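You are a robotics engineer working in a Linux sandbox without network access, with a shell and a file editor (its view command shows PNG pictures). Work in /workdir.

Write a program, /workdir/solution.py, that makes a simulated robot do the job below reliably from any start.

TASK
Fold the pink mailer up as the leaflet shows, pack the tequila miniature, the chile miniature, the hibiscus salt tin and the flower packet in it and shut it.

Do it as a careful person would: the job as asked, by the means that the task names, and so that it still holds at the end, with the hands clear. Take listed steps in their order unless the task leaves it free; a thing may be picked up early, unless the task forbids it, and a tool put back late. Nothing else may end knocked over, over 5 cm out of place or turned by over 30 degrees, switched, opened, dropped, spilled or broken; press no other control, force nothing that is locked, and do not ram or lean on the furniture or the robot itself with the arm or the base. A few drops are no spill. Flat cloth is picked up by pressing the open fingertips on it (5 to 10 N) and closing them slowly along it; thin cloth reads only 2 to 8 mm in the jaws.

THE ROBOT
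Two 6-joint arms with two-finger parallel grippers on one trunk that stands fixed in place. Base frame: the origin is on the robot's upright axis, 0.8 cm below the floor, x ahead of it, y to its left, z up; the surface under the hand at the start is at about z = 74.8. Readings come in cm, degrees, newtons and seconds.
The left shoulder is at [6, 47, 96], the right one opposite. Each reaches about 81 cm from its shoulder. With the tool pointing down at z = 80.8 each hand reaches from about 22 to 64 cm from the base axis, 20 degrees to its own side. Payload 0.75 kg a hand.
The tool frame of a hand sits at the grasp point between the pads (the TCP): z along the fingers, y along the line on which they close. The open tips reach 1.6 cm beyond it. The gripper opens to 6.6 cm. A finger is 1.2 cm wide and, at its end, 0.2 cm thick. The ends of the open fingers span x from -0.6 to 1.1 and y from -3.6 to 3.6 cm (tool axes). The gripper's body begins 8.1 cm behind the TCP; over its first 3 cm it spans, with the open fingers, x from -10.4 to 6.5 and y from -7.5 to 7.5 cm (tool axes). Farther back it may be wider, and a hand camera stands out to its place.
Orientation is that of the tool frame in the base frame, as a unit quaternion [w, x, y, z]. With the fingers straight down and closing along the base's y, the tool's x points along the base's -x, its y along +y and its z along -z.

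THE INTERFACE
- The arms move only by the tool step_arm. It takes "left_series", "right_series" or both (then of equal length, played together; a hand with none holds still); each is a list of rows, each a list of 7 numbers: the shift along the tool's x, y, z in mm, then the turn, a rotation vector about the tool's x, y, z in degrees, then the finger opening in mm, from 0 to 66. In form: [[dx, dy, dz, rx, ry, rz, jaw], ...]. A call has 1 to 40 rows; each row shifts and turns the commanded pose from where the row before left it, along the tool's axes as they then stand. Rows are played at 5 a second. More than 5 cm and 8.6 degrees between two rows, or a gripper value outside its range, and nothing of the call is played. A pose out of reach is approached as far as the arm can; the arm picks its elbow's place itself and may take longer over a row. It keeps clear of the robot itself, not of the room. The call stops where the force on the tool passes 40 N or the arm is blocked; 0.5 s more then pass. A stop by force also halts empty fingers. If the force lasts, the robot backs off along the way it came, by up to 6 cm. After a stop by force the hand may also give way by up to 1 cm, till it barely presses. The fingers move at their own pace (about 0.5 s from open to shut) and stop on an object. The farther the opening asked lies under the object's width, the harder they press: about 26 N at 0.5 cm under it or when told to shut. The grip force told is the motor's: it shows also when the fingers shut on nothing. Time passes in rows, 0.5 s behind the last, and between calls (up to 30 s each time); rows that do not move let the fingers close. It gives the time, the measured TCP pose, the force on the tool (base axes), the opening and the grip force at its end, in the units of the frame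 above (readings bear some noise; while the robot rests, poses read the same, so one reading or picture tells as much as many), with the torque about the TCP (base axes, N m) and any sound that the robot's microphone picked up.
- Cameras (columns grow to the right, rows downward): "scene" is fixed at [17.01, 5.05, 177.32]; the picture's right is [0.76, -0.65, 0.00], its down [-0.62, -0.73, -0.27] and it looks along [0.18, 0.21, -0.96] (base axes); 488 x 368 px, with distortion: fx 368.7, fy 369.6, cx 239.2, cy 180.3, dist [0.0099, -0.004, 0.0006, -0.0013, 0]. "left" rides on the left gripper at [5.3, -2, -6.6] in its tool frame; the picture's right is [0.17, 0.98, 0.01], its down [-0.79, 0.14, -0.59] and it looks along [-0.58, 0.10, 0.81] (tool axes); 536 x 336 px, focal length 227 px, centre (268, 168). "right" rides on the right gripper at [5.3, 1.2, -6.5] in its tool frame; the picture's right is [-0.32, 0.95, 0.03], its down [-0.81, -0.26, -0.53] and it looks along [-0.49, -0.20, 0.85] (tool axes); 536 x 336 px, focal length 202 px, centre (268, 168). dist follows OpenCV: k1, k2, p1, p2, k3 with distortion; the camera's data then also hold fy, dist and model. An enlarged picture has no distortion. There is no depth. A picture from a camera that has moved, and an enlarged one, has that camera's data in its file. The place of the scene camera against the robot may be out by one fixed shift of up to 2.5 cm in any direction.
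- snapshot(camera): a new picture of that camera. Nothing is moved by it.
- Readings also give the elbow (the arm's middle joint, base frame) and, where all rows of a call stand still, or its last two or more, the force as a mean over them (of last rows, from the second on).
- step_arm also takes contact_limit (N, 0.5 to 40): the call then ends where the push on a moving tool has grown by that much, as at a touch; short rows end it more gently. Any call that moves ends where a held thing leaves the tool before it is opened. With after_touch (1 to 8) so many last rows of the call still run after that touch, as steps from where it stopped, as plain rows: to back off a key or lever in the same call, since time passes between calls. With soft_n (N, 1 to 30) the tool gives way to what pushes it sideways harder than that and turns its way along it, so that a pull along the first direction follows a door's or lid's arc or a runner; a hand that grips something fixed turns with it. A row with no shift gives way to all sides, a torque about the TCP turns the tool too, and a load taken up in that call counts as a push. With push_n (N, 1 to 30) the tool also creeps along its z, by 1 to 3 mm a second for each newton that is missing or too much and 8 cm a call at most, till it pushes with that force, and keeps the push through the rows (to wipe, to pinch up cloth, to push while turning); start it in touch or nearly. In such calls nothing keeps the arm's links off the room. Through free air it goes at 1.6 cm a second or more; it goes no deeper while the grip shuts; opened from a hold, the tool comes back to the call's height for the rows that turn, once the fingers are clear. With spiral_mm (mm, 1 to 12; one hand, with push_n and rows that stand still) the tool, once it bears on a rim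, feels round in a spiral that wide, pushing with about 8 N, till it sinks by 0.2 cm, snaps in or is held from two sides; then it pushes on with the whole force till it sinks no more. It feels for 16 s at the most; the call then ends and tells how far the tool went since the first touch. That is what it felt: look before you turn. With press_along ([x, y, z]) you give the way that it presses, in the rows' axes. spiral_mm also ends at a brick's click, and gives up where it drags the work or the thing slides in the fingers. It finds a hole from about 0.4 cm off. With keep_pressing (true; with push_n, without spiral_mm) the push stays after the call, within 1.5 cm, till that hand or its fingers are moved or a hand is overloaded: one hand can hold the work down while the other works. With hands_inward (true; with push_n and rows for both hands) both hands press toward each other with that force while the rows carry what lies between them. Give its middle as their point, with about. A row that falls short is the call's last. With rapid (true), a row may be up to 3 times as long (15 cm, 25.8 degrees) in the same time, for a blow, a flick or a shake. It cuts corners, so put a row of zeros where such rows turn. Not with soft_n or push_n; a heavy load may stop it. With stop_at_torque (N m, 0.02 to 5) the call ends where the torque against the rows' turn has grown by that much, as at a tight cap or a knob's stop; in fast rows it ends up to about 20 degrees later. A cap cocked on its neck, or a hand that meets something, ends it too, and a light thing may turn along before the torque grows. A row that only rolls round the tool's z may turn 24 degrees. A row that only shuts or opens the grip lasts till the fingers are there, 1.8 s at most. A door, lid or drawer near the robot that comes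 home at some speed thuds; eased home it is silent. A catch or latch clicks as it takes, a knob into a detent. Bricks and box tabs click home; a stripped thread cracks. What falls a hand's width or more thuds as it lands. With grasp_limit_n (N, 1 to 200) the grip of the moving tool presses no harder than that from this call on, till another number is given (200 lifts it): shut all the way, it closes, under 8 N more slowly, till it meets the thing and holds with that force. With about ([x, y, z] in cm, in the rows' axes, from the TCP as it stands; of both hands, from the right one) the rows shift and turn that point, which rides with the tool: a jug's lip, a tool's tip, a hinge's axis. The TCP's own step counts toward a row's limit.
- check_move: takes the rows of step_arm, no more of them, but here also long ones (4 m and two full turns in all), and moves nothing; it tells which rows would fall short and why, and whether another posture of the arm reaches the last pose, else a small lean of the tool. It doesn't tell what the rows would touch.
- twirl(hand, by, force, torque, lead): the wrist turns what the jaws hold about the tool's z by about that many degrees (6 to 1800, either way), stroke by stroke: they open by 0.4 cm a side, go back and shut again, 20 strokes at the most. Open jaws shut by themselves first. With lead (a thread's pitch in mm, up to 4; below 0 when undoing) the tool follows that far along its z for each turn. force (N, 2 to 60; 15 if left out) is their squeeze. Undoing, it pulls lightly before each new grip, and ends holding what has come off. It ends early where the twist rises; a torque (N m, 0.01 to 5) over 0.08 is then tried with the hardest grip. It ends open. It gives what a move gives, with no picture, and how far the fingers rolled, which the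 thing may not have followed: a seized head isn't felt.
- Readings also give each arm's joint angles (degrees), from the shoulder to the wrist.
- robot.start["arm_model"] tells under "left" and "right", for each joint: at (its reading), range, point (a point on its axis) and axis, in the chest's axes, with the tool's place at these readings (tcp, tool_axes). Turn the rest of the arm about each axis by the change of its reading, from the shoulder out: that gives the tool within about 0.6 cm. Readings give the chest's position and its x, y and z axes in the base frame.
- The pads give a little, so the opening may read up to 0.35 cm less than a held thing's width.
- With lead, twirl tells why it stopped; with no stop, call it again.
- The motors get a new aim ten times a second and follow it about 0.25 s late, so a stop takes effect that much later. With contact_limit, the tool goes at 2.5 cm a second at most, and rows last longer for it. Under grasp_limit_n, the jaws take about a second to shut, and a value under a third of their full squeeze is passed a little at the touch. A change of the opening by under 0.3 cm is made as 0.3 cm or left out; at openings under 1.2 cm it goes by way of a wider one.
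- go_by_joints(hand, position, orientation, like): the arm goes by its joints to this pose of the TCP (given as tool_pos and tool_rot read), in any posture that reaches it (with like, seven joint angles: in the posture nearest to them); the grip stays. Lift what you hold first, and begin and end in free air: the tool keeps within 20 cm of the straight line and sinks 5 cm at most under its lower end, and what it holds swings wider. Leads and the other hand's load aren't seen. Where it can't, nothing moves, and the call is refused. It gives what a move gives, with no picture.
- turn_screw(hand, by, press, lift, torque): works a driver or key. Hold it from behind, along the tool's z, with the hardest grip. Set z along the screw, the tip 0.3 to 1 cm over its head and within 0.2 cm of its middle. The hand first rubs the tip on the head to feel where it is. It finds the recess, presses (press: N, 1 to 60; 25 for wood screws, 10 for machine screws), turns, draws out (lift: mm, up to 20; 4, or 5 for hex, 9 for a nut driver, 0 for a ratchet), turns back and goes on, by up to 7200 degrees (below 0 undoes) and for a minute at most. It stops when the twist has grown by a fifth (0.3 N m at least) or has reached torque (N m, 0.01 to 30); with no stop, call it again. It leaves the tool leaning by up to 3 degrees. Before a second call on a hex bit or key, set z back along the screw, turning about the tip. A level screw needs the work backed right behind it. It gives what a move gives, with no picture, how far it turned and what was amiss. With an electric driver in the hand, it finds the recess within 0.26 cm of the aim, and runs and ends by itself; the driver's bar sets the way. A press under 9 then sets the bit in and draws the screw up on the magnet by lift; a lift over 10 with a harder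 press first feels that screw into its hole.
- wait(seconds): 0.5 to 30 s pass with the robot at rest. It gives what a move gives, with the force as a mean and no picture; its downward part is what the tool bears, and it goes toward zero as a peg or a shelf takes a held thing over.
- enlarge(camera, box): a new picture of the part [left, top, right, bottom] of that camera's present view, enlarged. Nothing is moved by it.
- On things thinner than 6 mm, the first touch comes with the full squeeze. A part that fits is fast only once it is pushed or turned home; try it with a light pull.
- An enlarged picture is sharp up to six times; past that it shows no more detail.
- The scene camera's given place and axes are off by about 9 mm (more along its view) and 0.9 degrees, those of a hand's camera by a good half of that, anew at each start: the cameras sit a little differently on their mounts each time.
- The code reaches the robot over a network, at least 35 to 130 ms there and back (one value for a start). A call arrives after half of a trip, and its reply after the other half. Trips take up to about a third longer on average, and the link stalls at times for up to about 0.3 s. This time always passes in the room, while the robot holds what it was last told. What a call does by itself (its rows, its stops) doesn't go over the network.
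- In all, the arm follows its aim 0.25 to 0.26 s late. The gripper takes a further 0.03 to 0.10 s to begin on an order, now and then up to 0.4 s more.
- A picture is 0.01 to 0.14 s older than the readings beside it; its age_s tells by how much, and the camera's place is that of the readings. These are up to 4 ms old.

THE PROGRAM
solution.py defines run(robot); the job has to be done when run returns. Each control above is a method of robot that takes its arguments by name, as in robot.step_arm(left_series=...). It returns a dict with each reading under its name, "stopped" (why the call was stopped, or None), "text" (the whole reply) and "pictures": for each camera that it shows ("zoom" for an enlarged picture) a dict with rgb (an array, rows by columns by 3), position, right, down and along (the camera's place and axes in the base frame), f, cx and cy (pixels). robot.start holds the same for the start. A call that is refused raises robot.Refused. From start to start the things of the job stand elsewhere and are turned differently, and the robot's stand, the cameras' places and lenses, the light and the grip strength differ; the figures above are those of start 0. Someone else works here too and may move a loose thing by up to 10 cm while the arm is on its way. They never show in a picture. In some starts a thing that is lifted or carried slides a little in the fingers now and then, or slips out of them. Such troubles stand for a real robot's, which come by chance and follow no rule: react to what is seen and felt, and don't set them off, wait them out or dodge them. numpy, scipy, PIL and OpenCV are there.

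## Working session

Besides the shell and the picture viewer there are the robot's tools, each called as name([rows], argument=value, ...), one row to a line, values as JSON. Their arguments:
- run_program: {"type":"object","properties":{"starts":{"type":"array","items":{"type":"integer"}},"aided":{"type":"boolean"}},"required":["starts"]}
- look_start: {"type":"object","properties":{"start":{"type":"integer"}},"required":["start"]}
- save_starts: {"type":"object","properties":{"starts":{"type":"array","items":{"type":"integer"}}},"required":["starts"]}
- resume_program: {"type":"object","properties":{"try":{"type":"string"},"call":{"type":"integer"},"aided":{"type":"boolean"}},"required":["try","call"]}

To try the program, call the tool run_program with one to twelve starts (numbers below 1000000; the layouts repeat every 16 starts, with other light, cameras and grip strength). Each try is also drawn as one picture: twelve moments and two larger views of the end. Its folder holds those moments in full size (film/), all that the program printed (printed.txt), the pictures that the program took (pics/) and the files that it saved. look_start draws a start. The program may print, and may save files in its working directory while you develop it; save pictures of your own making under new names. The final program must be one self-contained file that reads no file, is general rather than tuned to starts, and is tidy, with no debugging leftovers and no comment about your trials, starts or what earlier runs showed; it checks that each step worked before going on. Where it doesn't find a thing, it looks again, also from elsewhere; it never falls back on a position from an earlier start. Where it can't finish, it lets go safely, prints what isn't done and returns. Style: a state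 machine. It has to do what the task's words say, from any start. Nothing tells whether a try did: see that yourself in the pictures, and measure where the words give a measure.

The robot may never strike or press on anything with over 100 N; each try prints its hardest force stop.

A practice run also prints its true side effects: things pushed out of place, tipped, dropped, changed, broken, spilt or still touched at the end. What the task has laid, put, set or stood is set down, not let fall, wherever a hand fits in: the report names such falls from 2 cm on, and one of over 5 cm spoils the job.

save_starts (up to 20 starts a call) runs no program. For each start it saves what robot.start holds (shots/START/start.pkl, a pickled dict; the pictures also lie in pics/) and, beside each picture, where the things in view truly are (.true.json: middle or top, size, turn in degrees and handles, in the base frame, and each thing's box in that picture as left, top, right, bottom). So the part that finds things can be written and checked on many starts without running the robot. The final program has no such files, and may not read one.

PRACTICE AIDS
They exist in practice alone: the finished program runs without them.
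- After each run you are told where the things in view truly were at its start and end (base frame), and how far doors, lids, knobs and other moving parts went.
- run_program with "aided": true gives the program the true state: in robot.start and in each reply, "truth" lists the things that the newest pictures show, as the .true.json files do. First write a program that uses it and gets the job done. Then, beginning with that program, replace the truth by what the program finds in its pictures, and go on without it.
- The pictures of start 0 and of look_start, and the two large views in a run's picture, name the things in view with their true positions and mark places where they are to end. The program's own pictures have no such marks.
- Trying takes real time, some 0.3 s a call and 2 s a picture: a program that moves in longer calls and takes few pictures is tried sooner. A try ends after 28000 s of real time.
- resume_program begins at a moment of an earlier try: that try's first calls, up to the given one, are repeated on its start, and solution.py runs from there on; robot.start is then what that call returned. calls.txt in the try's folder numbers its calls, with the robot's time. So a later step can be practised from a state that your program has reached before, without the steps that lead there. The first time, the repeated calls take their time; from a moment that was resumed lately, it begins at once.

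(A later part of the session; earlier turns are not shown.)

```bash
cd /workdir && cat src/34_items.py src/40_hands.py src/42_sight.py
```

```text
# ---------------------------------------------------------------- the things to pack

class Plan:
    """Views laid together on the level of the things' tops, within reach of a frame."""

    def __init__(self, views, frame, reach, step, box):
        self.frame, self.step = frame, step
        self.grid = apply(frame, lattice(*[step * np.arange(-n, n + 1) for n in np.ceil((vec(*reach) + 5.7) / step)], Item.HEIGHT - 0.2))
        sums = np.zeros((*self.grid.shape[:2], 5), np.float32)
        for view in views:
            at, weight = view.pixels(self.grid), view.worth(self.grid)
            seen = sample(view.tones, at)
            if box.holds(frame):
                seen[(abs(seen[..., 1] - CARD_REDNESS) < 0.2) & (abs(seen[..., 2] - 0.15) < 0.15)] = 0
            else:
                weight *= 1 - sample(cv2.dilate(view.shadow(box), np.ones((5, 5))), at)
            seen[..., 0] -= cv2.GaussianBlur(weight * seen[..., 0], (0, 0), 5 / step) / (cv2.GaussianBlur(weight, (0, 0), 5 / step) + 1e-6)
            seen[..., 0] = np.maximum(seen[..., 0], -0.06 - np.maximum(seen[..., 1] - 0.25, 0))
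            seen[..., 1] = np.minimum(seen[..., 1], 0.85)
            sums += weight[..., None] * np.dstack([seen, (seen ** 2).sum(2), np.ones(weight.shape)])
        sums /= sums[..., 4:] + 0.01
        self.image, self.energy, self.weight = sums[..., :3].copy(), sums[..., 3].copy(), sums[..., 4].copy()


class Item:
    """A thing to pack. Its frame lies under its middle, with x along its length.

    Its look is a list of patches (from x, to x, half width or None if round, tones)."""

    HEIGHT = 1.85

    def __init__(self, name, length, width, squeeze, look):
        self.name, self.length, self.width, self.squeeze, self.look = name, length, width, squeeze, look
        self.round = length == width
        self.outline = lattice(*np.outer((length, width), (-0.5, -0.25, 0, 0.25, 0.5)), 0).reshape(-1, 3) * (0.85 if self.round else 1)
        self.place, self.loose, self.stack = None, False, None

    def distances(self, points, place=None):
        local = abs(apply(inv(self.place if place is None else place), points))
        if self.round:
            local[:, 0], local[:, 1] = norm(local[:, :2], axis=1), 0
        return norm(np.maximum(local - [self.length / 2, self.width / 2, self.HEIGHT], 0), axis=1)

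    def grasps(self, lean, cant):
        """Tip poses in its frame; the hand leans away from its camera and is canted to one jaw."""
        return [pose((0, 0, 0.5 + abs(cant) / 40), pointing(turn, 90 - lean, 180) @ rot(X * cant)) for turn in range(0, 360, 30 if self.round else 180)]

    def drawing(self, yaw, step):
        """Its tones from above, and the area that is compared."""
        count = 2 * math.ceil((self.length / 2 + 1.5) / step) + 1
        ticks = (np.arange(3 * count) - (3 * count - 1) / 2) * step / 3
        x, y, _ = (lattice(ticks, ticks, 0) @ rot(Z * yaw)).transpose(2, 0, 1)
        image = np.zeros((*x.shape, 4), np.float32)
        for low, high, half, tone in self.look:
            along = abs(x - (low + high) / 2)
            out = np.hypot(along, y) - (high - low) / 2 if half is None else np.maximum(along - (high - low) / 2, abs(y) - half)
            image[out < 0, :3], image[out < 1.2, 3] = tone, 1
        image = cv2.resize(image, (count, count), interpolation=cv2.INTER_AREA)
        return image[..., :3].copy(), image[..., 3].copy()

    def matches(self, plan, yaws, allowed=None, count=1):
        """Its likeliest poses on a plan, each with its likeness (1 at best)."""
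        maps = []
        for yaw in [0] if self.round else yaws:
            drawing, area = self.drawing(yaw, plan.step)
            own = (drawing ** 2).sum(2)
            both, theirs, shown = (cv2.matchTemplate(a, b, cv2.TM_CCORR) for a, b in ((plan.image, drawing), (plan.energy, area), (plan.weight, own)))
            maps.append((2 * both / (theirs + np.maximum(shown, 0.75 * own.sum()))).ravel())
        half = len(area) // 2
        points = plan.grid[half:-half, half:-half].reshape(-1, 3) - (self.HEIGHT - 0.2) * plan.frame[:3, 2]
        likeness, found = np.max(maps, 0) * (1 if allowed is None else allowed(points)), []
        for _ in range(count):
            i = likeness.argmax()
            yaw = 0 if self.round else yaws[np.argmax(maps, 0)[i]]
            found.append((likeness[i], pose(points[i], plan.frame[:3, :3] @ rot(Z * yaw))))
            likeness[norm(points - points[i], axis=1) < 4.2] = -1
        return found

    def refine(self, views, rough, box):
        return self.matches(Plan(views, rough, (0.8, 0.8), 0.1, box), np.arange(-10, 11, 2))[0]


YAWS = np.arange(0, 360, 15)


def find_items(items, views, frame, reach, box, allowed=None):
    """A likeness and a pose for each item, no two of them on the same spot."""
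    plan = Plan(views, frame, reach, 0.4, box)
    found = sorted(((*match, i) for i, item in enumerate(items) for match in item.matches(plan, YAWS, allowed, len(items))), key=lambda f: -f[0])
    table, poses = np.full((len(items), len(found)), -9.0), {}
    for likeness, place, i in found[::-1]:
        spot = next(k for k, other in enumerate(found) if close(place, other[1], 3.8))
        table[i, spot], poses[i, spot] = likeness, place
    return [items[i].refine(views, poses.get((i, spot), frame), box) for i, spot in zip(*linear_sum_assignment(table, maximize=True))]


def things():
    cap = (2.9, 4.25, 0.75, (-0.08, 0.42, -0.8))
    return [Item('tequila miniature', 8.3, 4.0, 12, [(-4.1, 2.2, 2, (-0.06, 0, 0.03)), (-3.25, 1.45, 1.6, (0.01, -0.44, 0.1)), cap]),
            Item('chile miniature', 8.3, 4.0, 12, [(-4.1, 2.2, 2, (-0.23, 0.48, -0.05)), (-3.25, 1.45, 1.6, (-0.03, 0.48, -0.15)), cap]),
            Item('hibiscus salt tin', 4.85, 4.85, 8, [(-2.4, 2.4, None, (0.22, 0.28, 0.03))]),
            Item('flower packet', 6.4, 4.4, 5, [(-3.2, 3.2, 2.2, (0, 0.8, 0.34)), (-0.6, 1.8, None, (0.25, 0.45, 0.1))])]


# ---------------------------------------------------------------- moving about the mailer

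class Hands(Body):
    """Moves in the mailer's frame.

    A key is (x, y, z, azimuth, elevation, roll, opening) and maybe a force to push with.
    It is written for the right hand and mirrored for the left."""

    def other(self, arm):
        return self.left if arm is self.right else self.right

    def gaps(self, arm, q, jaw):
        """The room between each ball of the arm and each kind of obstacle."""
        centres, radii = arm.balls(q, jaw)
        other = self.other(arm)
        theirs, their_radii = other.balls(other.goal, other.jaw)
        gaps = {'hand': (norm(centres[:, None] - theirs, axis=2) - their_radii).min(1),
                'own arm': np.r_[(norm(centres[:-LIMBS, None] - arm.stem(q), axis=2) - STEM).min(1), np.full(LIMBS, 99)],
                'mailer': self.box.distances(centres).min(0), 'table': centres[:, 2] - self.table}
        gaps['room'] = self.room.distances(centres)
        for item in self.items:
            if item.loose:
                gaps[item.name] = item.distances(centres)
        return {name: gap - radii for name, gap in gaps.items()}

    def clearance(self, arm, q, jaw):
        return min(gap.min() for gap in self.gaps(arm, q, jaw).values())

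    def ease(self, arm, T):
        """How far the arm would be from the room and the other arm with its tip at T; -9 out of reach."""
        q = arm.solve(T)
        gaps = {} if q is None else self.gaps(arm, q, 4)
        return min(gaps['room'].min(), gaps['hand'].min(), q[2] / 10) if gaps else -9

    def route(self, arm, q, jaw):
        """Rows to the joint angles q that keep clear of everything known."""
        ends = (arm.goal, q)
        spare = [min(2.5, self.clearance(arm, end, jaw)) - 0.3 for end in ends]

        def length(way):
            return abs(np.diff(way, axis=0) * [1.2, 1.2, 1, 0.5, 0.5, 0.4]).max(1)

        def lack(way):
            marks = np.r_[0, np.cumsum(length(way) + 1e-6)]
            worst = 0
            for s in np.arange(1, marks[-1], 2.0):
                at = vec(*(np.interp(s, marks, joint) for joint in np.transpose(way)))
                wanted = min(2.5, spare[0] + 0.1 * s, spare[1] + 0.1 * (marks[-1] - s))
                worst = max(worst, wanted - self.clearance(arm, at, jaw), 0.03 * (min(12, abs(q[4]), abs(arm.goal[4])) - abs(at[4])))
                if worst > best[0]:
                    break
            return worst

        def exits(end):
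            T = arm.chain.fk(end)
            home = unit((arm.shoulder - T[:3, 3]) * [1, 1, 0])
            tries = [arm.chain.ik(shifted(T, by), end) for by in (5 * Z, -6 * T[:3, 2], 12 * Z, -14 * T[:3, 2], 8 * Z + 10 * home, 22 * Z + 5 * home)]
            return [[]] + [[at] for at, miss in tries if miss < 1]

        middles = [[], [REST[arm.hand]], [np.r_[REST[arm.hand][:5], (arm.goal[5] + q[5]) / 2]],
                   [np.r_[REST[arm.hand][:5], arm.goal[5]], np.r_[REST[arm.hand][:5], q[5]]]]
        outs, ins = exits(arm.goal), exits(q)
        best = (np.inf, None)
        for way in sorted(([arm.goal] + a + m + b + [q] for a in outs for m in middles for b in ins), key=lambda way: length(way).sum()):
            best = min(best, (lack(way), way), key=lambda pair: pair[0])
            if best[0] == 0:
                break
        if best[0] > 2:
            raise Trouble('the %s hand finds no clear way' % arm.hand)
        rows = []
        for at in best[1][1:]:
            rows = arm.swing(at, jaw, rows)
        return rows + rows[-1:]

    def travel(self, arm, T, jaw=None):
        q = arm.solve(T)
        if q is None:
            raise Trouble('the %s hand cannot reach %s' % (arm.hand, np.round(T[:3, 3], 1)))
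        self.play({arm: self.route(arm, q, arm.jaw if jaw is None else jaw)})

    def park(self, *arms):
        for arm in arms or self.arms:
            if not arm.parked:
                self.play({arm: self.route(arm, np.r_[REST[arm.hand][:5], arm.goal[5]], arm.jaw)})

    def place_of(self, arm, key, finger=0):
        """The tip pose of a key; finger -1 or 1 puts the tip of that finger (by the tool's y) on its point."""
        x, y, z, azimuth, elevation, roll, jaw = key[:7]
        R = pointing(90 + arm.side * (azimuth - 90), elevation, arm.side * roll)
        return self.box.place @ pose((arm.side * x, y, z), R) @ pose(-Y * arm.side * finger * (jaw / 2 + 0.2))

    def tip_of(self, arm, finger=0):
        """Where a fingertip is, in the axes of the keys."""
        return apply(inv(self.box.place) @ arm.tip, Y * arm.side * finger * (arm.opening / 2 + 0.2)) * [arm.side, 1, 1]

    def go(self, arm, key, finger=0):
        self.travel(arm, self.place_of(arm, key, finger), key[6])

    def rows(self, arm, keys, finger=0, step=1.0):
        keys = np.array([(*key, 0, 0, 0)[:10] for key in keys], float)
        axes = self.box.place[:3, :3] * [arm.side, 1, 1]
        rows = arm.line([self.place_of(arm, keys[0], finger)], keys[0, 6], step, push=axes @ keys[0, 7:])
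        for a, b in zip(keys, keys[1:]):
            count = max(1, math.ceil(max(norm(b[:3] - a[:3]) / step, abs(b[3:6] - a[3:6]).max() / 6, abs(b[6] - a[6]) / 0.7)))
            for key in np.linspace(a, b, count + 1)[1:]:
                rows = arm.line([self.place_of(arm, key, finger)], key[6], 3 * step, 8, rows, axes @ key[7:])
        return rows

    def trace(self, arm, *keys, finger=0, step=1.0, **options):
        """Lead a fingertip through keys."""
        self.play({arm: self.rows(arm, keys, finger, step)}, **options)

    def hold(self, arm, x, y, attitude, force=17, jaw=6.0):
        """Press the flat card onto the table with both fingertips."""
        self.go(arm, (x, y, 2, *attitude, jaw))
        self.trace(arm, (x, y, 0.5, *attitude, jaw))
        self.settle(arm)
        self.trace(arm, *[(x, y, 0.1, *attitude, jaw, 0, 0, -f) for f in (2, 4, 4, 4, force / 2, force)], step=0.2)
        arm.stay()

    def let_go(self, arm, up=2.0):
        self.relax(arm)
        self.move(arm, shifted(arm.aim, up * Z))

    def pinch(self, arm, T, jaw):
        """Take card between the fingers, coming along them."""
        self.travel(arm, T @ pose(-5 * Z), jaw)
        self.move(arm, T)
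        self.settle(arm)
        self.grip(arm, 0)
        note('  pinch', arm.opening)
        if not 0.08 < arm.opening < 1.3:
            raise Trouble('the %s hand has missed the card' % arm.hand)

    def anchor(self, arm, key, jaw=3):
        """Take a wall and press the mailer onto the table by it."""
        self.pinch(arm, self.place_of(arm, key), jaw)
        self.move(arm, arm.aim, push=-8 * Z)
        arm.stay()

    def unpinch(self, arm, jaw=3, back=5):
        self.relax(arm)
        self.grip(arm, jaw, grasp_limit_n=200)
        self.move(arm, arm.aim @ pose(-back * Z))

    def on_panel(self, arm, name, angles, point, z, x):
        """A tip pose that rides with a panel, given on the flat blank by its point and its z and x axes."""
        mirror = vec(arm.side, 1, 1)
        z, x = mirror * z, mirror * x
        return self.box.bent(angles).frames[name] @ pose(mirror * point, np.c_[x, np.cross(z, x), z])

    def scoop(self, arm, crease, length, attitude, jaw=0, angle=55, force=8):
        """Bend up a flat panel by pushing on its cut edge with a fingertip, first on the table and then along its arc."""
        azimuth, finger = attitude[0], -np.sign(attitude[2]) * (jaw > 0)
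        way = vec(cos(azimuth), sin(azimuth), 0)
        edge = vec(*crease, 0) - length * way

        def key(inward, z, push=0, press=0):
            return (*(edge + inward * way + z * Z), *attitude, jaw, *(push * way - press * Z))

        def tip():
            p = self.tip_of(arm, finger) - edge
            return vec(p @ way, p[2])

        self.go(arm, key(-0.6, 2), finger)
        self.trace(arm, key(-0.55, 0.4), finger=finger)
        self.settle(arm)
        for depth in (-0.3, -0.45, -0.6):
            self.trace(arm, key(-0.5, depth), finger=finger, step=0.2)
            note('  land', tip())
            if tip()[1] < -0.1:
                break
        for ease in (0, 0.1, 0.2, 0.3):
            self.trace(arm, key(0, depth + ease, 5 + 8 * ease, 2), finger=finger)
            note('  edge', tip())
            if tip()[0] > -0.15:
                break
        self.trace(arm, key(0, depth, 5, 7), finger=finger)
        note('  seat', tip())
        rise = [key(length * (1 - cos(a)), length * sin(a) - CARD, force * cos(a), force * sin(a)) for a in np.linspace(0, angle, 10)[1:]]
        self.trace(arm, key(0, depth, force, 4), *rise, finger=finger, step=length / 36)
        note('  up', tip(), norm(tip() - [length, 0]) - length)
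        self.trace(arm, rise[-1][:7], key(0, length * sin(angle) - 1), key(-1.5, 3), finger=finger)


def behind(crease, azimuth, length, radius, angle, face=0, lift=0.3):
    """Where a fingertip is that pushes a panel, creased on the table, toward azimuth.

    Up to the slope of the finger's face the panel's edge rests on that face; from there on the tip touches."""
    way, steep = vec(cos(azimuth), sin(azimuth), 0), max(angle, face)

    def out(a):
        return sin(a) * Z - cos(a) * way

    return vec(*crease, -CARD / 2) + length * out(angle) - (length - radius) * out(steep) + lift * out(steep - 90)


def offset(key, *by):
    return np.r_[np.add(key[:3], by), key[3:]]


# ---------------------------------------------------------------- looking

class Sight(Hands):
    """Takes pictures and keeps the mailer, the room and the items up to date."""

    def figure(self, arm=None, q=None):
        """Balls that fill both arms as they stand, or with one of them at q."""
        balls = [a.balls(q, 0) if a is arm else a.balls(a.q + a.offset, a.opening) for a in self.arms]
        return [np.concatenate(part) for part in zip(*balls)]

    def scene_picture(self, points):
        whole = self.robot.start['pictures']['scene']
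        at = pixels(whole, apply(inv(self.scene_fix @ camera_pose(whole)), points[:, None] + 4 * np.vstack([np.eye(3), -np.eye(3)])))
        box = np.clip([at.min((0, 1)), at.max((0, 1))], 0, whole['rgb'].shape[1::-1])
        return self.robot.enlarge(camera='scene', box=[int(v) for v in box.ravel()])['pictures']['zoom']

    def scene_view(self, points):
        picture = self.scene_picture(points)
        return View(picture, self.scene_fix @ camera_pose(picture), *self.figure(), self.tone['scene'])

    def hand_view(self, arm):
        picture = self.picture(arm.hand)
        return View(picture, arm.camera(picture), *self.figure(), self.tone[arm.hand])

    def study_blank(self, arm):
        """Fit the flat blank in varied pictures by a hand's camera, and learn the arm's friction on the way."""
        blank, fits, lags = self.box.place, [], []
        for q in viewpoints(arm, self.robot.start['pictures'][arm.hand], blank, 9, lambda q: self.clearance(arm, q, 6.6) > 3):
            rows = self.route(arm, q, arm.jaw)
            before = rows[-4][0] if len(rows) > 3 else arm.goal
            self.play({arm: rows})
            lags.append((np.sign(q - before) * (abs(q - before) > 0.4), arm.goal - arm.offset + arm.bias + arm.lead * arm.play - arm.q))
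            picture = self.picture(arm.hand)
            camera = arm.camera(picture)
            guesses = (blank, search_blank(picture, camera, blank[2, 3], blank))
            T, agree, information = max((fit_blank(picture, inv(camera) @ guess) for guess in guesses), key=lambda fit: fit[1])
            if agree >= 60:
                fits.append((arm, arm.q, picture, T, information))
        for j in range(6):
            rows = np.array([(abs(way[j]), way[j], abs(way[j]) * lag[j]) for way, lag in lags] + [(1, 0, arm.bias[j]), (0, 2, 2 * arm.play[j])])
            arm.bias[j], play = np.linalg.lstsq(rows[:, :2], rows[:, 2], rcond=None)[0]
            arm.play[j] = max(0.1, play)
        self.park(arm)
        if len(fits) < 5:
            raise Trouble('the %s camera does not find the mailer' % arm.hand)
        self.tone[arm.hand] = table_tone([fit[2:4] for fit in fits])
        return fits

    def outlooks(self, arm):
        """Postures well clear of everything, each with the eye that the hand's camera has there."""
        for _ in range(160):
            p = self.rng.uniform((25, 14, 15) if arm is self.left else (25, -18, 15), (50, 48, 25) if arm is self.left else (50, 8, 25)) + self.table * Z
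            T = pose(p, pointing(*self.rng.uniform((-50, 58, -165), (50, 100, 165)) + heading(p - arm.shoulder) * X))
            q = arm.solve(T)
            if q is not None and q[4] > 20 and q[2] > 25 and self.clearance(arm, q, 0) > 3:
                yield q, Eye(self.robot.start['pictures'][arm.hand], T @ arm.mount, *self.figure(arm, q))

    def look_over(self, arm, points, count):
        """Views by a hand's camera that show the points from above."""
        options = [(q, eye.worth(points)) for q, eye in self.outlooks(arm)]
        need, chosen, views = np.full(len(points), 0.55), [], []
        for _ in range(min(count, len(options))):
            q, worth = max(options, key=lambda option: np.minimum(option[1], need).sum())
            need = np.maximum(need - worth, 0.1 * need)
            chosen.append(q)
        for q in sorted(chosen, key=lambda q: q[5] * np.sign(-arm.goal[5])):
            self.play({arm: self.route(arm, q, 0)})
            views.append(self.hand_view(arm))
        self.park(arm)
        return views

    def look_round(self):
        """Views of all the table beside the mailer."""
        points = lattice(np.arange(19, 68, 2.5), np.arange(-26, 62, 2.5), self.table + Item.HEIGHT).reshape(-1, 3)
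        points = points[self.box.distances(points).min(0) > 2]
        views = [self.scene_view(points * [1.2, 1.1, 1])]
        for arm in self.arms:
            views += self.look_over(arm, points[arm.side * (points[:, 1] - 14) < 0], 4)
        return views

    def vacant(self, points, items):
        """Which points of the table these items may lie on."""
        free = (self.room.distances(points + 3 * Z) > 1) & (self.room.inland(points) > -1) & (self.box.distances(points + Z).min(0) > 0.5)
        return np.all([free] + [other.distances(points) > 1.3 for other in self.items if other.loose and other not in items], 0)

    def locate(self, views=()):
        """Find the items whose places are not known."""
        lost = [item for item in self.items if item.place is None]
        for attempt in range(3 if lost else 0):
            views = list(views) + (self.look_round() if attempt or not views else [])
            found = find_items(lost, views, flat_pose(42, 18, self.table, 0), (26, 46), self.box, lambda points: self.vacant(points, lost))
            note('locate', [(item.name[:3], round(float(f[0]), 2), f[1][:2, 3].round(1)) for item, f in zip(lost, found)])
            if min(likeness for likeness, _ in found) > 0.66 - 0.08 * attempt:
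                for item, (_, item.place) in zip(lost, found):
                    item.loose = True
                return
        if lost:
            raise Trouble('not found: the ' + ', the '.join(item.name for item in lost))

    def confirm(self, arm, item, distance):
        """Measure the item again by the hand's camera, and make sure that it has not moved."""
        def likely(points):
            return self.vacant(points, [item]) * (1 - 0.015 * norm(points - before[:3, 3], axis=1))

        before = item.place
        (likeness, item.place), = find_items([item], [self.hand_view(arm)], before, (9, 9), self.box, likely)
        if abs(yaw_between(before, item.place)) > 90:
            item.place = item.place @ flat_pose(0, 0, 0, 180)
        note('  confirm', item.name[:3], float(likeness), untwist(inv(before) @ item.place)[[0, 1, 5]])
        if likeness < 0.45:
            item.place, item.loose = None, False
        if likeness < 0.45 or not close(before, item.place, distance, 20):
            raise Trouble('the %s is not where it was' % item.name)
```

```bash
cd /workdir && cat src/44_porter.py dev/hooks.py dev/common.py dev/lib.py dev/sub.py
```

```text
# ---------------------------------------------------------------- carrying the items

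PACKING_LEANS = [(12, 0), (4, 0), (12, 6), (12, -6)]
ALL_LEANS = [(lean, cant) for cant in (0, 8, -8) for lean in (0, 12, -12, 22, -22, 32, -32)]


class Porter(Sight):
    """Picks the items up and sets them down."""

    def arm_for(self, item):
        return self.left if item.place[1, 3] > 5 else self.right

    def leeway(self, arm, q, jaw, item):
        """How much room the arm has, the item aside; small things and the table count as four times as far."""
        gaps = self.gaps(arm, q, jaw)
        gaps.pop(item.name, None)
        gaps['table'] = gaps['table'][2 * len(FINGER):]
        return min(3, *(gap.min() * (1 if name in ('room', 'own arm', 'hand') else 4) for name, gap in gaps.items()))

    def reaches(self, arm, G, jaw, item):
        """The arm's leeway at G and on its way down to it; -9 out of reach."""
        q, room = arm.solve(shifted(G, 6 * Z)), 3
        if q is None:
            return -9
        for z in (6, 3, 0):
            q, miss = arm.chain.ik(shifted(G, z * Z), q)
            if miss > 0.05 or q[4] < 15 or q[2] < 20 or abs(q[5]) > 160:
                return -9
            room = min(room, self.leeway(arm, q, jaw, item))
        return room

    def best_grasp(self, arm, item, place, leans):
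        return max(((self.reaches(arm, place @ G, 6.6, item) - 0.3 * i / len(leans), G) for i, lean in enumerate(leans) for G in item.grasps(*lean)),
                   key=lambda option: option[0])

    def space(self, item, place):
        """How far the item would be from everything else."""
        points = apply(place, item.outline + 0.3 * Z)
        return min(self.room.distances(points).min(), 3 * self.box.distances(points).min(),
                   *(other.distances(points).min() for other in self.items if other.loose and other is not item))

    def take_up(self, arm, item, G):
        """Grasp the item at G in its frame; gives the grasp as it came out."""
        self.travel(arm, shifted(item.place @ G, 3 * Z) @ pose((1.5, 0, -5)), 6.6)
        self.confirm(arm, item, 2.5)
        self.move(arm, shifted(item.place @ G, 2.6 * Z))
        self.settle(arm)
        self.confirm(arm, item, 0.9)
        self.move(arm, shifted(item.place @ G, 2.3 * Z), item.place @ G, step=0.8)
        self.grip(arm, 0, grasp_limit_n=item.squeeze)
        note('  grasp', item.name, arm.opening)
        if abs(arm.opening - item.width + 0.1) > 0.55:
            raise Trouble('the %s is not between the fingers' % item.name)
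        self.confirm(arm, item, 1.5)
        return inv(item.place) @ arm.tip

    def ferry(self, arm, item, G, end, then):
        """Rows that carry the held item to just above end, as low as the way allows, and on through more poses."""
        def rooms(q):
            return vec(self.leeway(arm, q, item.width, item), self.space(item, arm.chain.fk(q) @ inv(G)))

        def lack(way):
            q, worst = arm.goal, 0
            for T in way:
                q, miss = arm.chain.ik(T @ G, q)
                worst = max(worst, 10 * miss, *(wanted - rooms(q)))
                if worst >= best[0]:
                    break
            return worst

        start, best = item.place, (2, None)
        a, b, least = start[:3, 3], end[:3, 3], yaw_between(start, end)
        last = arm.solve(shifted(end, Z) @ G)
        wanted = np.minimum(1, np.minimum(rooms(arm.goal), 1 if last is None else rooms(last)))
        stops = sorted((a + b) / 2 + lattice(*[np.arange(-15, 16, 3)] * 2, 0).reshape(-1, 3), key=lambda p: norm(p - a) ** 1.2 + norm(p - b) ** 1.2)
        for p, lift, turn, shares in itertools.product(stops, (1, 2.8), (least, least - 360 * np.sign(least)), ((0.5, 0.5), (0, 1), (0, 0), (1, 1))):
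            marks = [(pose(at + lift * Z, rot(Z * turn * share) @ start[:3, :3]), turn * share) for at, share in zip((a, p, p, b), (0, *shares, 1))]
            way = [marks[0][0]] + [T for (A, s), (B, t) in zip(marks, marks[1:])
                                   for T in glide(A, B, t - s, 1 + math.ceil(max(norm((B - A)[:3, 3]) / 1.5, abs(t - s) / 10)))[1:]]
            if min(self.space(item, T) for T, _ in marks[1:3]) > wanted[1] - best[0]:
                best = min(best, (lack(way), way), key=lambda option: option[0])
            if best[0] < 0.15:
                break
        if best[1] is None:
            raise Trouble('there is no clear way for the ' + item.name)
        return arm.line([T @ G for T in then], step=1.2, after=arm.line([T @ G for T in best[1]], step=2, turn=8))

    def set_down(self, arm, item, G, rows, end, jaw):
        """Carry the item by the rows, which end above end, and lower it there."""
        item.place, item.loose, self.load = None, False, arm
        self.play({arm: rows})
        self.settle(arm)
        self.move(arm, shifted(end @ G, -0.1 * Z), step=0.3)
        note('  down', arm.opening, untwist(inv(end) @ arm.tip @ inv(G)))
        if self.dropped():
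            raise Trouble('the %s has slipped out' % item.name)
        item.place, self.load = end, None
        self.grip(arm, jaw, grasp_limit_n=200)

    def unload(self, arm):
        """Bring an item whose carrying was cut short down to the table, if it is still held."""
        self.load = None
        x, y, z = self.tip_of(arm)
        if arm.opening > 0.8 and not (self.box.holds(arm.aim) and z < 5 and self.box.angles['front wall'] > 45):
            clear = shifted(arm.aim, self.box.place[:3, 0] * arm.side * max(0, 17 - x) * (z > 5))
            self.move(arm, clear, shifted(clear, (0.3 - z) * Z), step=0.6)

    def free_spot(self, arm, item, G, busy):
        """The nearest pose for the item that is off the busy points and easy to take it from."""
        points = lattice(np.arange(22, 60, 1.5), np.arange(-26, 58, 1.5), self.table).reshape(-1, 3)
        points = points[(self.room.distances(points) > 3.5) & (self.room.inland(points) > 3) & (norm(points - arm.shoulder, axis=1) < 68)]
        points = [p for p in sorted(points, key=lambda p: norm(p - item.place[:3, 3])) if norm(busy - p, axis=1).min() > 4.2]
        for margin, ease in ((3, 1.8), (2.3, 0.6)):
            for p in points:
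                for turn in (0, 30, -30, 60, -60, 90, -90):
                    place = pose(p, rot(Z * turn) @ item.place[:3, :3])
                    if (min(item.distances(busy, place).min(), self.space(item, place)) > margin and self.reaches(arm, place @ G, 6.6, item) > 0.6
                            and self.best_grasp(arm, item, place, PACKING_LEANS[:1])[0] > ease):
                        return place
        raise Trouble('there is no free spot for the ' + item.name)

    def set_aside(self, item, busy):
        arm = self.arm_for(item)
        self.park(self.other(arm))
        room, G = self.best_grasp(arm, item, item.place, ALL_LEANS)
        note('aside', item.name, untwist(item.place)[[0, 1, 5]], room)
        if room < 0.3:
            return self.rake(arm, item)
        end = self.free_spot(arm, item, G, busy)
        note('  to', untwist(end)[[0, 1, 5]])
        G = self.take_up(arm, item, G)
        self.set_down(arm, item, G, self.ferry(arm, item, G, end, [shifted(end, 0.8 * Z)]), end, 6.6)
        item.loose = True
        self.move(arm, shifted(arm.aim, 5 * Z))
        self.confirm(arm, item, 2)

    def rake(self, arm, item):
        """Draw an item that cannot be grasped into the open, with the fingertips pressed on its top."""
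        presses = [pose(item.HEIGHT * Z - 0.7 * X, pointing(azimuth, elevation, roll))
                   for elevation in (80, 68, 56) for azimuth in range(0, 360, 45) for roll in (0, 180)]
        G = max(presses, key=lambda G: self.reaches(arm, item.place @ G, 2, item))
        ends = [shifted(item.place, 5 * vec(cos(a), sin(a), 0)) for a in range(0, 360, 30)]
        end = max(ends, key=lambda T: min(self.space(item, T), self.room.inland(T[:3, 3]), self.reaches(arm, T @ G, 2, item))
                  + self.best_grasp(arm, item, T, ALL_LEANS[:3])[0])
        note('  rake', self.reaches(arm, item.place @ G, 2, item), end[:2, 3])
        if self.reaches(arm, item.place @ G, 2, item) < 0:
            raise Trouble('the %s is out of reach' % item.name)
        self.travel(arm, item.place @ G @ pose((1.5, 0, -7)), 6.6)
        self.confirm(arm, item, 2.5)
        self.move(arm, shifted(item.place @ G, Z), jaw=2)
        self.settle(arm)
        self.move(arm, item.place @ G, step=0.3, push=-3 * Z)
        self.move(arm, end @ G, step=0.5, push=-4 * Z)
        item.place = end
        self.let_go(arm)
        self.move(arm, arm.aim @ pose((1.5, 0, -5)), jaw=6.6)
        self.confirm(arm, item, 2.5)

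# ---- development only
import pickle, os, time, traceback, glob
np.set_printoptions(precision=2,suppress=True,linewidth=220)
_OUT=None; LOG=[]; DRY=False
def note(*a):
    global _OUT
    if _OUT is None: _OUT=open('out.txt','w')
    print(*[round(x,2) if isinstance(x,float) else x for x in a],file=_OUT,flush=True)
class Spy:
    def __init__(s,robot): s.r=robot; s.start=robot.start; s.Refused=robot.Refused; s.n=0; s.truth={}; s.fresh={}; s.clock=0; s.tag=''; s.job=None; s.eat(robot.start)
    def eat(s,r):
        s.clock=r.get('clock',s.clock); s.fresh={t['name'].replace('pink mailer ',''):t for t in r.get('truth') or []}; s.truth.update(s.fresh)
    def __getattr__(s,name):
        def call(**k):
            s.n+=1; r=getattr(s.r,name)(**k); s.eat(r)
            for l in r['text'].split('\n'):
                if ('reach' in l or not l.startswith(('left','right','clock','chest','stops so','hardest'))) and name not in('snapshot','enlarge','check_move') : note('   >>',s.n,l)
            for c,p in (r.get('pictures') or {}).items():
                j=s.job; cam=k.get('camera',c)
                LOG.append(dict(tag=f'{s.tag} #{s.n}',cam=cam,pic=p,truth=dict(s.fresh),box=(j.box.place,dict(j.box.angles)) if hasattr(j,'box') else None,fix=getattr(j,'scene_fix',None),
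                   arms={a.hand:dict(q=a.q+a.offset,tip=a.tip,opening=a.opening,camera=a.camera(p) if a.hand==cam else None) for a in j.arms}))
            return r
        return call
def short(n): return ''.join(w[0] for w in n.split()).upper() if n!='lid' else 'LID'
def angles(j): return ' '.join(f"{short(n)}={t['now']:.0f}" for n,t in sorted(j.robot.fresh.items()) if 'now' in t and abs(t['now'])>=1)
def state(j,tag=''):
    B=inv(j.box.place); t=j.robot.fresh.get('pink mailer')
    note(f'[{j.robot.n} {j.robot.clock:.0f}s] {tag}:',*[f"{a.hand[0]} {apply(B,a.tip[:3,3]).round(1)} e{(B[:3,:3]@(a.tip[:3,3]-a.aim[:3,3])).round(1)}" for a in j.arms if abs(a.goal-REST[a.hand]).max()>8],'|',angles(j),'|',*((t['centre'],t['yaw'],t['tilt']) if t else ()))
def peek(j,tag,cams=('scene',),at=(0,3,4),half=25):
    old=j.robot.tag; j.robot.tag=tag; fresh={}
    for c in cams:
        if c=='scene':
            sc=j.robot.start['pictures']['scene']; C=inv(j.scene_fix@camera_pose(sc)); p=apply(C@j.box.place,at); u=pixels(sc,p); w=half*sc['f']/p[2]
            j.robot.enlarge(camera='scene',box=[int(v) for v in np.clip([u[0]-w,u[1]-w*.75,u[0]+w,u[1]+w*.75],0,[488,368,488,368])])
        else: j.robot.snapshot(camera=c)
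        fresh.update(j.robot.fresh)
    j.robot.fresh=fresh; state(j,tag); j.robot.tag=old
def keep(j,name):
    d=dict(j.__dict__); r=d.pop('robot'); arms=[dict(a.__dict__,chain=None) for a in d.pop('arms')]; d['load']=None; d['worker']=getattr(d.get('worker'),'hand','right'); d.pop('left'); d.pop('right'); d['box']=(j.box.place,j.box.angles); d['items']=[i.__dict__ for i in j.items]; d['room']=j.room.__dict__
    pickle.dump((d,arms,r.start,name),open(f'ck_{r.n}.pkl','wb')); note(f'=== {name} at call {r.n}, {r.clock:.0f}s, cpu {time.process_time():.0f}')
def restore(robot,path):
    d,arms,start,name=pickle.load(open(path,'rb')); now=robot.start; robot.start=start; robot.n=int(path.split('_')[-1][:-4])
    j=Job(robot); j.__dict__.update(d); j.box=Mailer(*j.box) if isinstance(j.box,tuple) else Mailer(j.box)
    j.room=Room(); j.room.__dict__.update(d['room']); j.items=things()
    for i,s in zip(j.items,d['items']): i.__dict__.update(s)
    for a,s in zip(j.arms,arms):
        s.pop('chain'); a.__dict__.update(s)
        if 'duty' not in s and a.push[2]<-5: a.stay()
    j.worker=getattr(j,d.get('worker','right'))
    if name!='explore': j.choose_spots()
    return j,name
def run(robot):
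    robot=Spy(robot)
    try:
        j,name=restore(robot,RESUME) if RESUME else (Job(robot),'calibrate')
        robot.job=j; experiment(j,name)
    except Exception: note(traceback.format_exc())
    finally:
        for e in LOG: e['pic']=dict(e['pic'])
        pickle.dump(LOG,open('log.pkl','wb')); pickle.dump(MOT,open('mot.pkl','wb'))
PIV={'front wall':(0,-5.9),'back wall':(0,5.9),'left outer wall':(-9.87,0),'right outer wall':(9.87,0)}
FLAT={'left wall top':(-15.93,0),'right wall top':(15.93,0),'left inner wall':(-16.62,0),'right inner wall':(16.62,0)}
def true_box(T):
    m=T['pink mailer']; P=[((0,0),m['centre'])]+[(p,T[n]['pivot']) for n,p in PIV.items() if n in T]
    P+=[(p,T[n]['pivot']) for n,p in FLAT.items() if n in T and T[n]['pivot'][2]<m['centre'][2]+.6]
    ax=[(n,heading(T[n]['axis'])) for n in T if 'axis' in T[n] and (n in PIV or n in FLAT or n in('lid','tuck flap'))]
    def f(x):
        B=flat_pose(x[0],x[1],0,x[2])
        return np.r_[np.concatenate([(apply(B,(*a,0))-b)[:2] for a,b in P])/.03,(x[2]-m['yaw'])/.3,[wrap(x[2]-h,90)/.3 for n,h in ax[:1]]]
    x=least_squares(f,[*m['centre'][:2],m['yaw']]).x
    return flat_pose(x[0],x[1],0,x[2])
def see_truth(j,tag='see',cams=('scene',)):
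    peek(j,tag,cams); T=true_box(j.robot.fresh)
    if not hasattr(j,'bridge'): j.bridge=j.box.place@inv(T)
    j.box=j.box.moved(j.bridge@T).bent({n:t['now'] for n,t in j.robot.fresh.items() if 'now' in t})
def closeup(j,arm,finger,tag,half=26):
    if DRY: return
    p=j.robot.start['pictures'][arm.hand]; u=pixels(p,apply(inv(arm.mount@twist(arm.mount_error)),Y*arm.side*finger*(arm.opening/2+.2)))
    j.robot.tag=tag; j.robot.enlarge(camera=arm.hand,box=[int(v) for v in (u[0]-half*1.4,u[1]-half,u[0]+half*1.4,u[1]+half)])

MOT=[]
_take=Body.take
def take(self,reply):
    q0=[a.q for a in self.arms]; _take(self,reply)
    MOT.append([dict(n=self.robot.n,q0=p,q=a.q,cmd=a.chain.ik(a.told@Chain.TIP,a.q)[0],goal=a.goal-a.offset,lead=a.lead,bias=a.bias,play=a.play,push=a.push,force=a.force,torque=reply[a.hand+'_torque']) for a,p in zip(self.arms,q0)])
Body.take=take
def look(j,angles={},slack=1):
    j.box=j.box.bent(angles)
    if DRY: return
    import sys; f=sys._getframe(1); tag=f'{f.f_code.co_name}'
    j.robot.tag=tag; fresh={}; n0=len(LOG)
    j.scene_picture(j.box.corners()); fresh.update(j.robot.fresh)
    for a in j.arms: j.picture(a.hand); fresh.update(j.robot.fresh)
    j.robot.fresh=fresh; j.robot.tag=''; T=true_box(fresh)
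    if not hasattr(j,'bridge'): j.bridge=j.box.place@inv(T)
    was=j.box; j.box=j.box.moved(j.bridge@T).bent({n:t['now'] for n,t in fresh.items() if 'now' in t})
    for e in LOG[n0:]: e.update(look=n0,moved=dict(angles),slack=slack,true=(j.box.place,dict(j.box.angles)),known=[n for n,t in fresh.items() if 'now' in t])
    ch=' '.join(f"{short(n)}={v:.0f}" for n,v in j.box.angles.items() if n in angles or abs(v-was.angles[n])>=2)
    note(f'[{j.robot.n}] {tag}:',ch,'|',untwist(inv(was.place)@j.box.place)[[0,1,5]].round(1))
Job.look=look
STOP=None; TRIES=1
def experiment(j,name):
    j.work(globals().get('FIRST') or name)
import glob,pickle,json,sys,time
exec(''.join(open(f).read() for f in sorted(glob.glob('/workdir/src/*.py'))))
np.set_printoptions(precision=2,suppress=True,linewidth=200)
def start(n): return pickle.load(open(f'/workdir/shots/{n}/start.pkl','rb'))
def truth(n):
    out={}
    for f in glob.glob(f'/workdir/shots/{n}/pics/*.true.json'):
        d=json.load(open(f)); d=d if isinstance(d,list) else d.get('things',d)
        out.update({t['name']:t for t in d})
    return out
def rundir(a):
    a=str(a)
    if a.startswith('last'): return sorted(glob.glob('/workdir/runs/*'))[-1+int(a[4:] or 0)]
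    return sorted(glob.glob(f'/workdir/runs/{int(a):03d}_*' if a.isdigit() else f'/workdir/runs/{a}'))[0]
def log(a): return pickle.load(open(rundir(a)+'/log.pkl','rb'))
def bgr(p,g=.75): return np.ascontiguousarray((255*(p['rgb'][...,::-1]/255.)**g).astype(np.uint8))
def sheet(ims,cols,out='/workdir/v/a.png'):
    h=max(i.shape[0] for i in ims); w=max(i.shape[1] for i in ims)
    ims=[cv2.copyMakeBorder(i,0,h-i.shape[0],0,w-i.shape[1],0) for i in ims]
    while len(ims)%cols: ims.append(ims[0]*0)
    cv2.imwrite(out,np.vstack([np.hstack(ims[r:r+cols]) for r in range(0,len(ims),cols)]))
def ck(a,n=None):
    f=sorted(glob.glob(rundir(a)+'/ck_*.pkl'),key=lambda p:int(p.split('_')[-1][:-4])); return pickle.load(open(f[-1] if n is None else rundir(a)+f'/ck_{n}.pkl','rb'))
def cam_of(e): return e['fix']@camera_pose(e['pic']) if e['cam']=='scene' else e['arms'][e['cam']]['camera']
class Rb: pass
def rig(run):
    d,arms,st,_=ck(run); r=Rb(); r.start=st; j=Job(r)
    for a,s in zip(j.arms,arms): s.pop('chain'); a.__dict__.update(s)
    j.table=d['table']; j.d=d; return j
def view_of(j,e):
    B=[a.balls(e['arms'][a.hand]['q'],e['arms'][a.hand]['opening']) for a in j.arms]
    return View(e['pic'],cam_of(e),np.vstack([b[0] for b in B]),np.concatenate([b[1] for b in B]),j.tone[e['cam']])
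def runs_of(*bs): return [os.path.basename(d) for b in bs for d in sorted(glob.glob(f'/workdir/runs/{int(b):03d}_*'))]
import os
def job(run,n=None):
    d,arms,st,name=ck(run,n); r=Rb(); r.start=st; j=Job(r); j.__dict__.update(d); j.box=Mailer(*j.box)
    j.room=Room(); j.room.__dict__.update(d['room']); j.items=things()
    for i,s in zip(j.items,d['items']): i.__dict__.update(s)
    for a,s in zip(j.arms,arms): s.pop('chain'); a.__dict__.update(s)
    j.worker=getattr(j,d.get('worker','right'))
    if name!='explore': j.choose_spots()
    return j
def note(*a): pass
def sub(p,*pairs):
    import glob
    p=glob.glob('/workdir/src/'+p+'*')[0] if p[0].isdigit() else '/workdir/'+p
    s=open(p).read()
    for a,b in zip(pairs[::2],pairs[1::2]):
        if isinstance(a,tuple):
            i=s.index(a[0]); k=s.index(a[1],i) if a[1] else len(s); s=s[:i]+b+s[k:]
        else:
            assert s.count(a)==1,(s.count(a),a); s=s.replace(a,b)
    open(p,'w').write(s)
```

```bash
cd /workdir && sed -n 1,300p src/50_job.py
```

```text
# ---------------------------------------------------------------- the job

class Job(Porter):
    """The state machine: each state does one step, checks it and names the next."""

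    def choose_spots(self):
        """Where the mailer lies while its front and back walls are raised, while its sides are folded, and while it is packed."""
        self.wall_spot, self.side_spot, self.pack_spot = (
            flat_pose(35, y, self.table + CARD, yaw) for y, yaw in ((8, -12), (np.clip(self.room.right + 35, 8.5, 12), -90), (np.clip(self.room.right + 30.5, 5, 7), -90)))

    def blank_way(self):
        """Poses of the flat blank on its way to its spot, between the trunk and the leaflet."""
        middle, end, way = pose(5.5 * Y), self.wall_spot, []
        for T in glide(self.box.place @ middle, end @ middle, yaw_between(self.box.place, end), 25)[1:]:
            T = T @ inv(middle)
            T = shifted(T, max(0, 10 - apply(T, RIM)[:, 0].min()) * X)
            way.append(max((shifted(T, -back * X) for back in np.arange(0, 6, 0.25)), key=lambda S: min(1, self.room.distances(apply(S, RIM)).min())))
        return way

    def busy_points(self):
        """Points of the table that the mailer or the hands will pass over."""
        A, B = self.wall_spot, self.side_spot
        flaps = RIM[abs(RIM[:, 1]) < 7]
        points = [apply(T, RIM[::2]) for T in self.blank_way()] + [apply(T, flaps) for T in glide(A, B, yaw_between(A, B))]
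        points.append(apply(A, lattice((-3, 0, 3), (-15, -13, 31, 33), 0).reshape(-1, 3)))
        points.append(apply(B, lattice(np.r_[-33:-22:2, 23:34:2], (-5, -2.5, 0, 2), 0).reshape(-1, 3)))
        return np.vstack(points) - CARD * Z

    def haul(self, arm, way, lift=0, press=0):
        G = inv(self.box.place) @ arm.aim
        self.move(arm, *[shifted(T, lift * Z) @ G for T in way], step=1.2, turn=4, push=-press * Z)
        self.box = self.box.moved(way[-1])
        self.look(slack=4)

    def raise_edge(self, arm, panel, edge, height, bend, *scoop):
        """Scoop a panel until its edge stays so high that a fingertip fits under it."""
        crease, length, azimuth, roll, angle, force = scoop
        for elevation, jaw, more in ((82, 3, 0), (85, 3, 0), (80, 0, 0), (88, 3, 1), (82, 3, 2), (None, 0, 0)):
            if self.box.point(panel, *edge)[2] > height:
                return
            if elevation:
                self.scoop(arm, crease, length, (azimuth, elevation, roll), jaw, angle, force + more)
                self.look(bend)
        raise Trouble('the %s does not come up' % panel)

    def expect(self, low, high, *names):
        for name in names:
            if not low <= self.box.angles[name] <= high:
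                raise Trouble('the %s stands at %.0f degrees' % (name, self.box.angles[name]))

    # -------- getting ready

    def calibrate(self):
        """Find the blank and use it to calibrate both arms and all three cameras."""
        self.items, self.room, self.tone, self.rng = things(), Room(), {}, np.random.default_rng(0)
        self.play({arm: arm.swing(REST[arm.hand]) for arm in self.arms})
        scene = self.picture('scene')
        camera = camera_pose(scene)
        rough = camera @ fit_blank(scene, inv(camera) @ search_blank(scene, camera, 74.6))[0]
        blank, fits = flat_pose(*rough[:2, 3], 74.6, heading(rough[:3, 0])), []
        for arm in self.arms:
            self.box, self.table = Mailer(blank), blank[2, 3] - CARD
            fits += self.study_blank(arm)
            blank, misses = calibrate_arms(self.arms, fits, blank)
        note('cal', untwist(blank), misses.round(1))
        if np.median(misses) > 5:
            raise Trouble('the cameras disagree about the mailer')
        self.box, self.table, self.scene_fix = Mailer(blank), blank[2, 3] - CARD, blank @ inv(rough)
        scene = self.scene_picture(apply(blank, RIM))
        self.scene_fix = calibrate_camera(scene, self.scene_fix @ camera_pose(scene), blank)
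        self.tone['scene'] = table_tone([(scene, inv(self.scene_fix @ camera_pose(scene)) @ blank)])
        return 'explore'

    def explore(self):
        views = self.look_round()
        self.room = map_room(views, self.box)
        note('room', self.room.turn, self.room.near, self.room.right, self.room.left, self.room.low[3, 0], self.room.high[3, 0])
        self.choose_spots()
        self.locate(views)
        self.look()
        return 'clear'

    def clear(self):
        """Set aside the items that lie where the mailer will be folded."""
        self.locate()
        busy = self.busy_points()
        for item in self.items:
            if item.distances(busy).min() < 1.1:
                self.set_aside(item, busy)
                return 'clear'
        return 'place'

    def place(self):
        """Slide the blank to its spot by the fingertips, spread in one of its slots."""
        left, right = self.arms
        end, way = self.wall_spot, self.blank_way()
        if close(self.box.place, end, 1.2, 4):
            return 'lift_lid'

        def reach(key):
            G = inv(self.box.place) @ self.place_of(left, key)
            q, count, ease = left.solve(shifted(self.box.place @ G, 2 * Z)), 0, 1
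            for T in [] if q is None else way:
                q, miss = left.chain.ik(T @ G, q)
                gaps = self.gaps(left, q, 0)
                room = min(gaps['room'].min() / 5, gaps['own arm'].min() / 5, (q[2] - 25) / 40, (160 - abs(q[5])) / 30)
                if miss > 0.05 or room < 0.1:
                    break
                count, ease = count + 1, min(ease, room)
            return count, ease

        self.park(right)
        x, y, _, *attitude, _ = key = max(((x, y, 0, 0, 90, roll, 0) for x in (9.2, -9.2) for y in (3.1, -3.1) for roll in (90, -90)), key=reach)
        note('slot', key, reach(key))
        way = way[:max(1, reach(key)[0])]
        self.go(left, (x, y, 2, *attitude, 0))
        for aside in (0, -0.1, 0.1, -0.05, 0.05, -0.2, 0.2):
            self.look()
            at = (x + aside * np.sign(x), y)
            self.trace(left, (*at, 0.9, *attitude, 0), (*at, 0.4, *attitude, 0), step=0.4)
            self.settle(left)
            self.trace(left, *[(*at, z, *attitude, 0, 0, 0, -force) for z, force in ((0.2, 0), (-0.15, 2), (-0.15, 5))], step=0.3)
            self.grip(left, 1.3)
            note('  tap', left.opening, self.tip_of(left))
            if left.opening < 0.7:
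                break
            self.let_go(left, 1)
        else:
            raise Trouble('the fingertips miss the slot')
        for leg in np.array_split(way, math.ceil(len(way) / 8)) + [way[-1:]]:
            if left.opening < 0.7 and not close(self.box.place, way[-1], 0.5, 1.5):
                self.haul(left, leg, press=2)
                note('  hauled', left.opening, self.tip_of(left))
        self.relax(left)
        if left.opening < 0.7:
            holds = [(x, -4, 0, azimuth - heading(self.box.place[:3, 0]), 55, 0, 4) for x in (7, 2, -3) for azimuth in (60, 75, 90)]
            x, y, _, *attitude, jaw = max(holds, key=lambda key: self.ease(right, self.place_of(right, key)))
            self.hold(right, x, y, attitude, jaw=jaw)
        self.grip(left, 0)
        self.let_go(left)
        if right.duty:
            self.let_go(right)
        self.park(left)
        self.look()
        return 'place'

    # -------- front and back walls

    def raise_tuck_flap(self):
        self.raise_edge(self.left, 'tuck flap', (0, 29.2), 1.2, {'lid': 7}, (-1, 11.98), 17.22, 270, 90, 35, 11)

    def lift_lid(self):
        if not self.right.duty:
            self.hold(self.right, 2, -1, (85, 55, 0))
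        self.look()
        self.raise_tuck_flap()
        self.let_go(self.right)
        return 'front_wall'

    @staticmethod
    def front_key(angle, force=0, press=0):
        return (*behind((0, -5.9), 90, 6.18, 4.8, angle, 69, 0.6), 90, np.interp(angle, (70, 135), (50, 32)), 0, 6,
                0, force * sin(angle), force * cos(angle) - press)

    def front_wall(self):
        """Bend the front wall well past upright and keep it there, which also holds the blank."""
        left, right = self.arms
        self.go(right, (3, -14, 4, 90, 80, 90, 3))
        if not left.duty:
            self.hold(left, -1, -0.5, (285, 48, 0))
        self.look()
        self.raise_edge(right, 'front wall', (3, -12.08), 1.5, {'front wall': 20}, (3, -5.9), 6.18, 90, 90, 55, 12)
        rest = self.box.angles['front wall']
        keys = np.array([self.front_key(a, min(4, (a - rest) / 6)) for a in span(max(rest, 19), 135, 10)])
        self.go(right, offset(keys[0], 0, -1.2, 1))
        self.trace(right, offset(keys[0], 0, -1.2, 0), *keys, self.front_key(136, 6, 9))
        self.look({'front wall': 135})
        self.expect(115, 180, 'front wall')
        self.let_go(left)
        self.trace(left, (-1, 4, 6, 285, 48, 0, 6))
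        self.trace(right, self.front_key(136, 6, 9), self.front_key(148, 6, 9), step=0.3)
        right.stay()
        self.look({'front wall': 148})
        return 'back_wall'

    def back_wall(self):
        """Swing the lid over by its end, then bend the back wall well past upright."""
        left, right = self.arms

        def far(angle, radius=None):
            radius = radius or np.interp(angle, (0, 8, 20), (22.2, 21.8, 21))
            return 0, 5.9 + radius * cos(angle), 0.1 + radius * sin(angle), 265, np.interp(angle, (0, 12, 90, 180), (50, 25, 25, 55)), 90, 0

        def near(angle, force=0):
            return (0, 5.9 + 8.6 * cos(angle), 8.6 * sin(angle), 265, np.interp(angle, (50, 90, 160), (20, 25, 55)), 90, 0,
                    0, -force * sin(angle), force * cos(angle))

        if self.box.angles['back wall'] < 28:
            self.raise_tuck_flap()
            self.go(left, (0, 30.8, 3, 265, 55, 90, 0))
            self.look()
            self.trace(left, far(0, 24.2), far(0))
            self.trace(left, *[far(a) for a in span(0, 115, 4)], *[far(a) for a in span(115, 40, 8)], step=2)
            self.look({'back wall': 39, 'lid': 13})
            self.expect(28, 180, 'back wall')
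        rest = self.box.angles['back wall'] - 7
        self.go(left, near(rest))
        self.trace(left, *[near(a, min(2.5, (a - rest) / 20)) for a in span(rest, 120)])
        self.trace(left, *[near(a, 3) for a in span(120, 138)], near(139, 5), step=0.6)
        self.wait(20)
        self.trace(left, *[near(a) for a in span(139, 70)])
        self.look({'back wall': 82, 'lid': -3})
        self.expect(68, 110, 'back wall')
        self.trace(right, *[self.front_key(a) for a in span(148, 65, 12)])
        right.duty = None
        self.look({'front wall': 90})
        self.park()
        return 'turn'

    def turn(self):
        """Take the mailer by its front wall to where both hands reach its sides."""
        left = self.left
        end = self.side_spot
        self.look()
        if close(self.box.place, end, 1.5, 5):
            self.worker = self.right
            return 'front_ear'
        _, y, z = self.box.point('front wall', 0, -9, -CARD / 2)
        self.pinch(left, self.place_of(left, (3, y, z, 90, self.box.angles['front wall'], -90, 0)), 3)
        self.look()
        for leg in np.array_split(glide(self.box.place, end, yaw_between(self.box.place, end)), 2):
            self.haul(left, leg, lift=0.1)
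        self.unpinch(left)
        return 'turn'

    # -------- ears and side walls: first the right ones, then the left ones, while the other hand holds the mailer

    def names(self, *parts):
        return [self.worker.hand + ' ' + part for part in parts]

    def fold_ear(self, part, way, azimuths, elevation):
        """Bend an ear well past square, so that it stays inside."""
        name, = self.names(part)
        wall = self.box.point(PANELS[name].parent, 0, 9 * way, -CARD / 2)[1]

        def key(angle, force=0):
            off = np.interp(angle, (0, 60), (0.7, 0.3))
            return (9.5 + 4 * cos(angle) + off * sin(angle), wall - way * (4 * sin(angle) - off * cos(angle)), 3,
                    np.interp(angle, (0, 70, 135), azimuths), elevation, 0, 0, -force * sin(angle), -way * force * cos(angle), 0)

        self.go(self.worker, offset(key(-18), 3, 0, 1))
        self.trace(self.worker, *[key(a, np.clip(a / 60, 0, 2)) for a in span(-18, 138, 12)])
        self.wait(15)
        self.trace(self.worker, key(138), key(110), offset(key(80), 3.5, 0, 0))
        self.look({name: 88})
        self.expect(60, 120, name)

    def steady(self):
        """Have the idle hand hold the mailer: the left one by the back wall, the right one by the finished side."""
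        left, right = self.arms
        if self.worker is right and not left.duty:
            self.pinch(left, self.place_of(left, (7.5, 7, 4.2, 180, 32, 0, 0)), 6)
            self.trace(left, (7.5, 6.1, 4.2, 180, 32, 0, 0, 0, 0, -8))
            left.stay()
            self.look({'back wall': 90})
        if self.worker is left and not right.duty:
            self.anchor(right, self.side_key(9.5, 3))
            if left.duty:
                self.unpinch(left)
                self.trace(left, (19, 5.9, 10, 180, 32, 0, 3))
            self.look()

    def front_ear(self):
        left = self.left
        if self.worker is left:
            self.steady()
        elif not left.duty:
            self.anchor(left, (4, -5.9, 2.5, 180, 70, 180, 0))
            self.look({'front wall': 90})
        self.fold_ear('front ear', -1, (185, 172, 168), 50)
        if left.duty:
            self.unpinch(left)
            self.look({'front wall': 89})
        return 'back_ear'

    def back_ear(self):
        self.steady()
        self.fold_ear('back ear', 1, (205, 180, 158), 35)
        return 'raise_side'

    @staticmethod
    def side_key(x, z, elevation=90, roll=-90, jaw=0, force=0):
        return x, -1.5, z, 180, elevation, roll, jaw, 0, 0, -force

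    def roll_key(self, angle):
        """One fingertip on the inner wall, which points so far below level, and the other beside the outer wall."""
        radius, elevation = np.interp(angle, (15, 60, 72, 90), (5, 5.3, 5.2, 4.6)), np.interp(angle, (0, 35), (76, 90))
        x = 9.2 - radius * cos(angle) - 0.3 * sin(angle)
```

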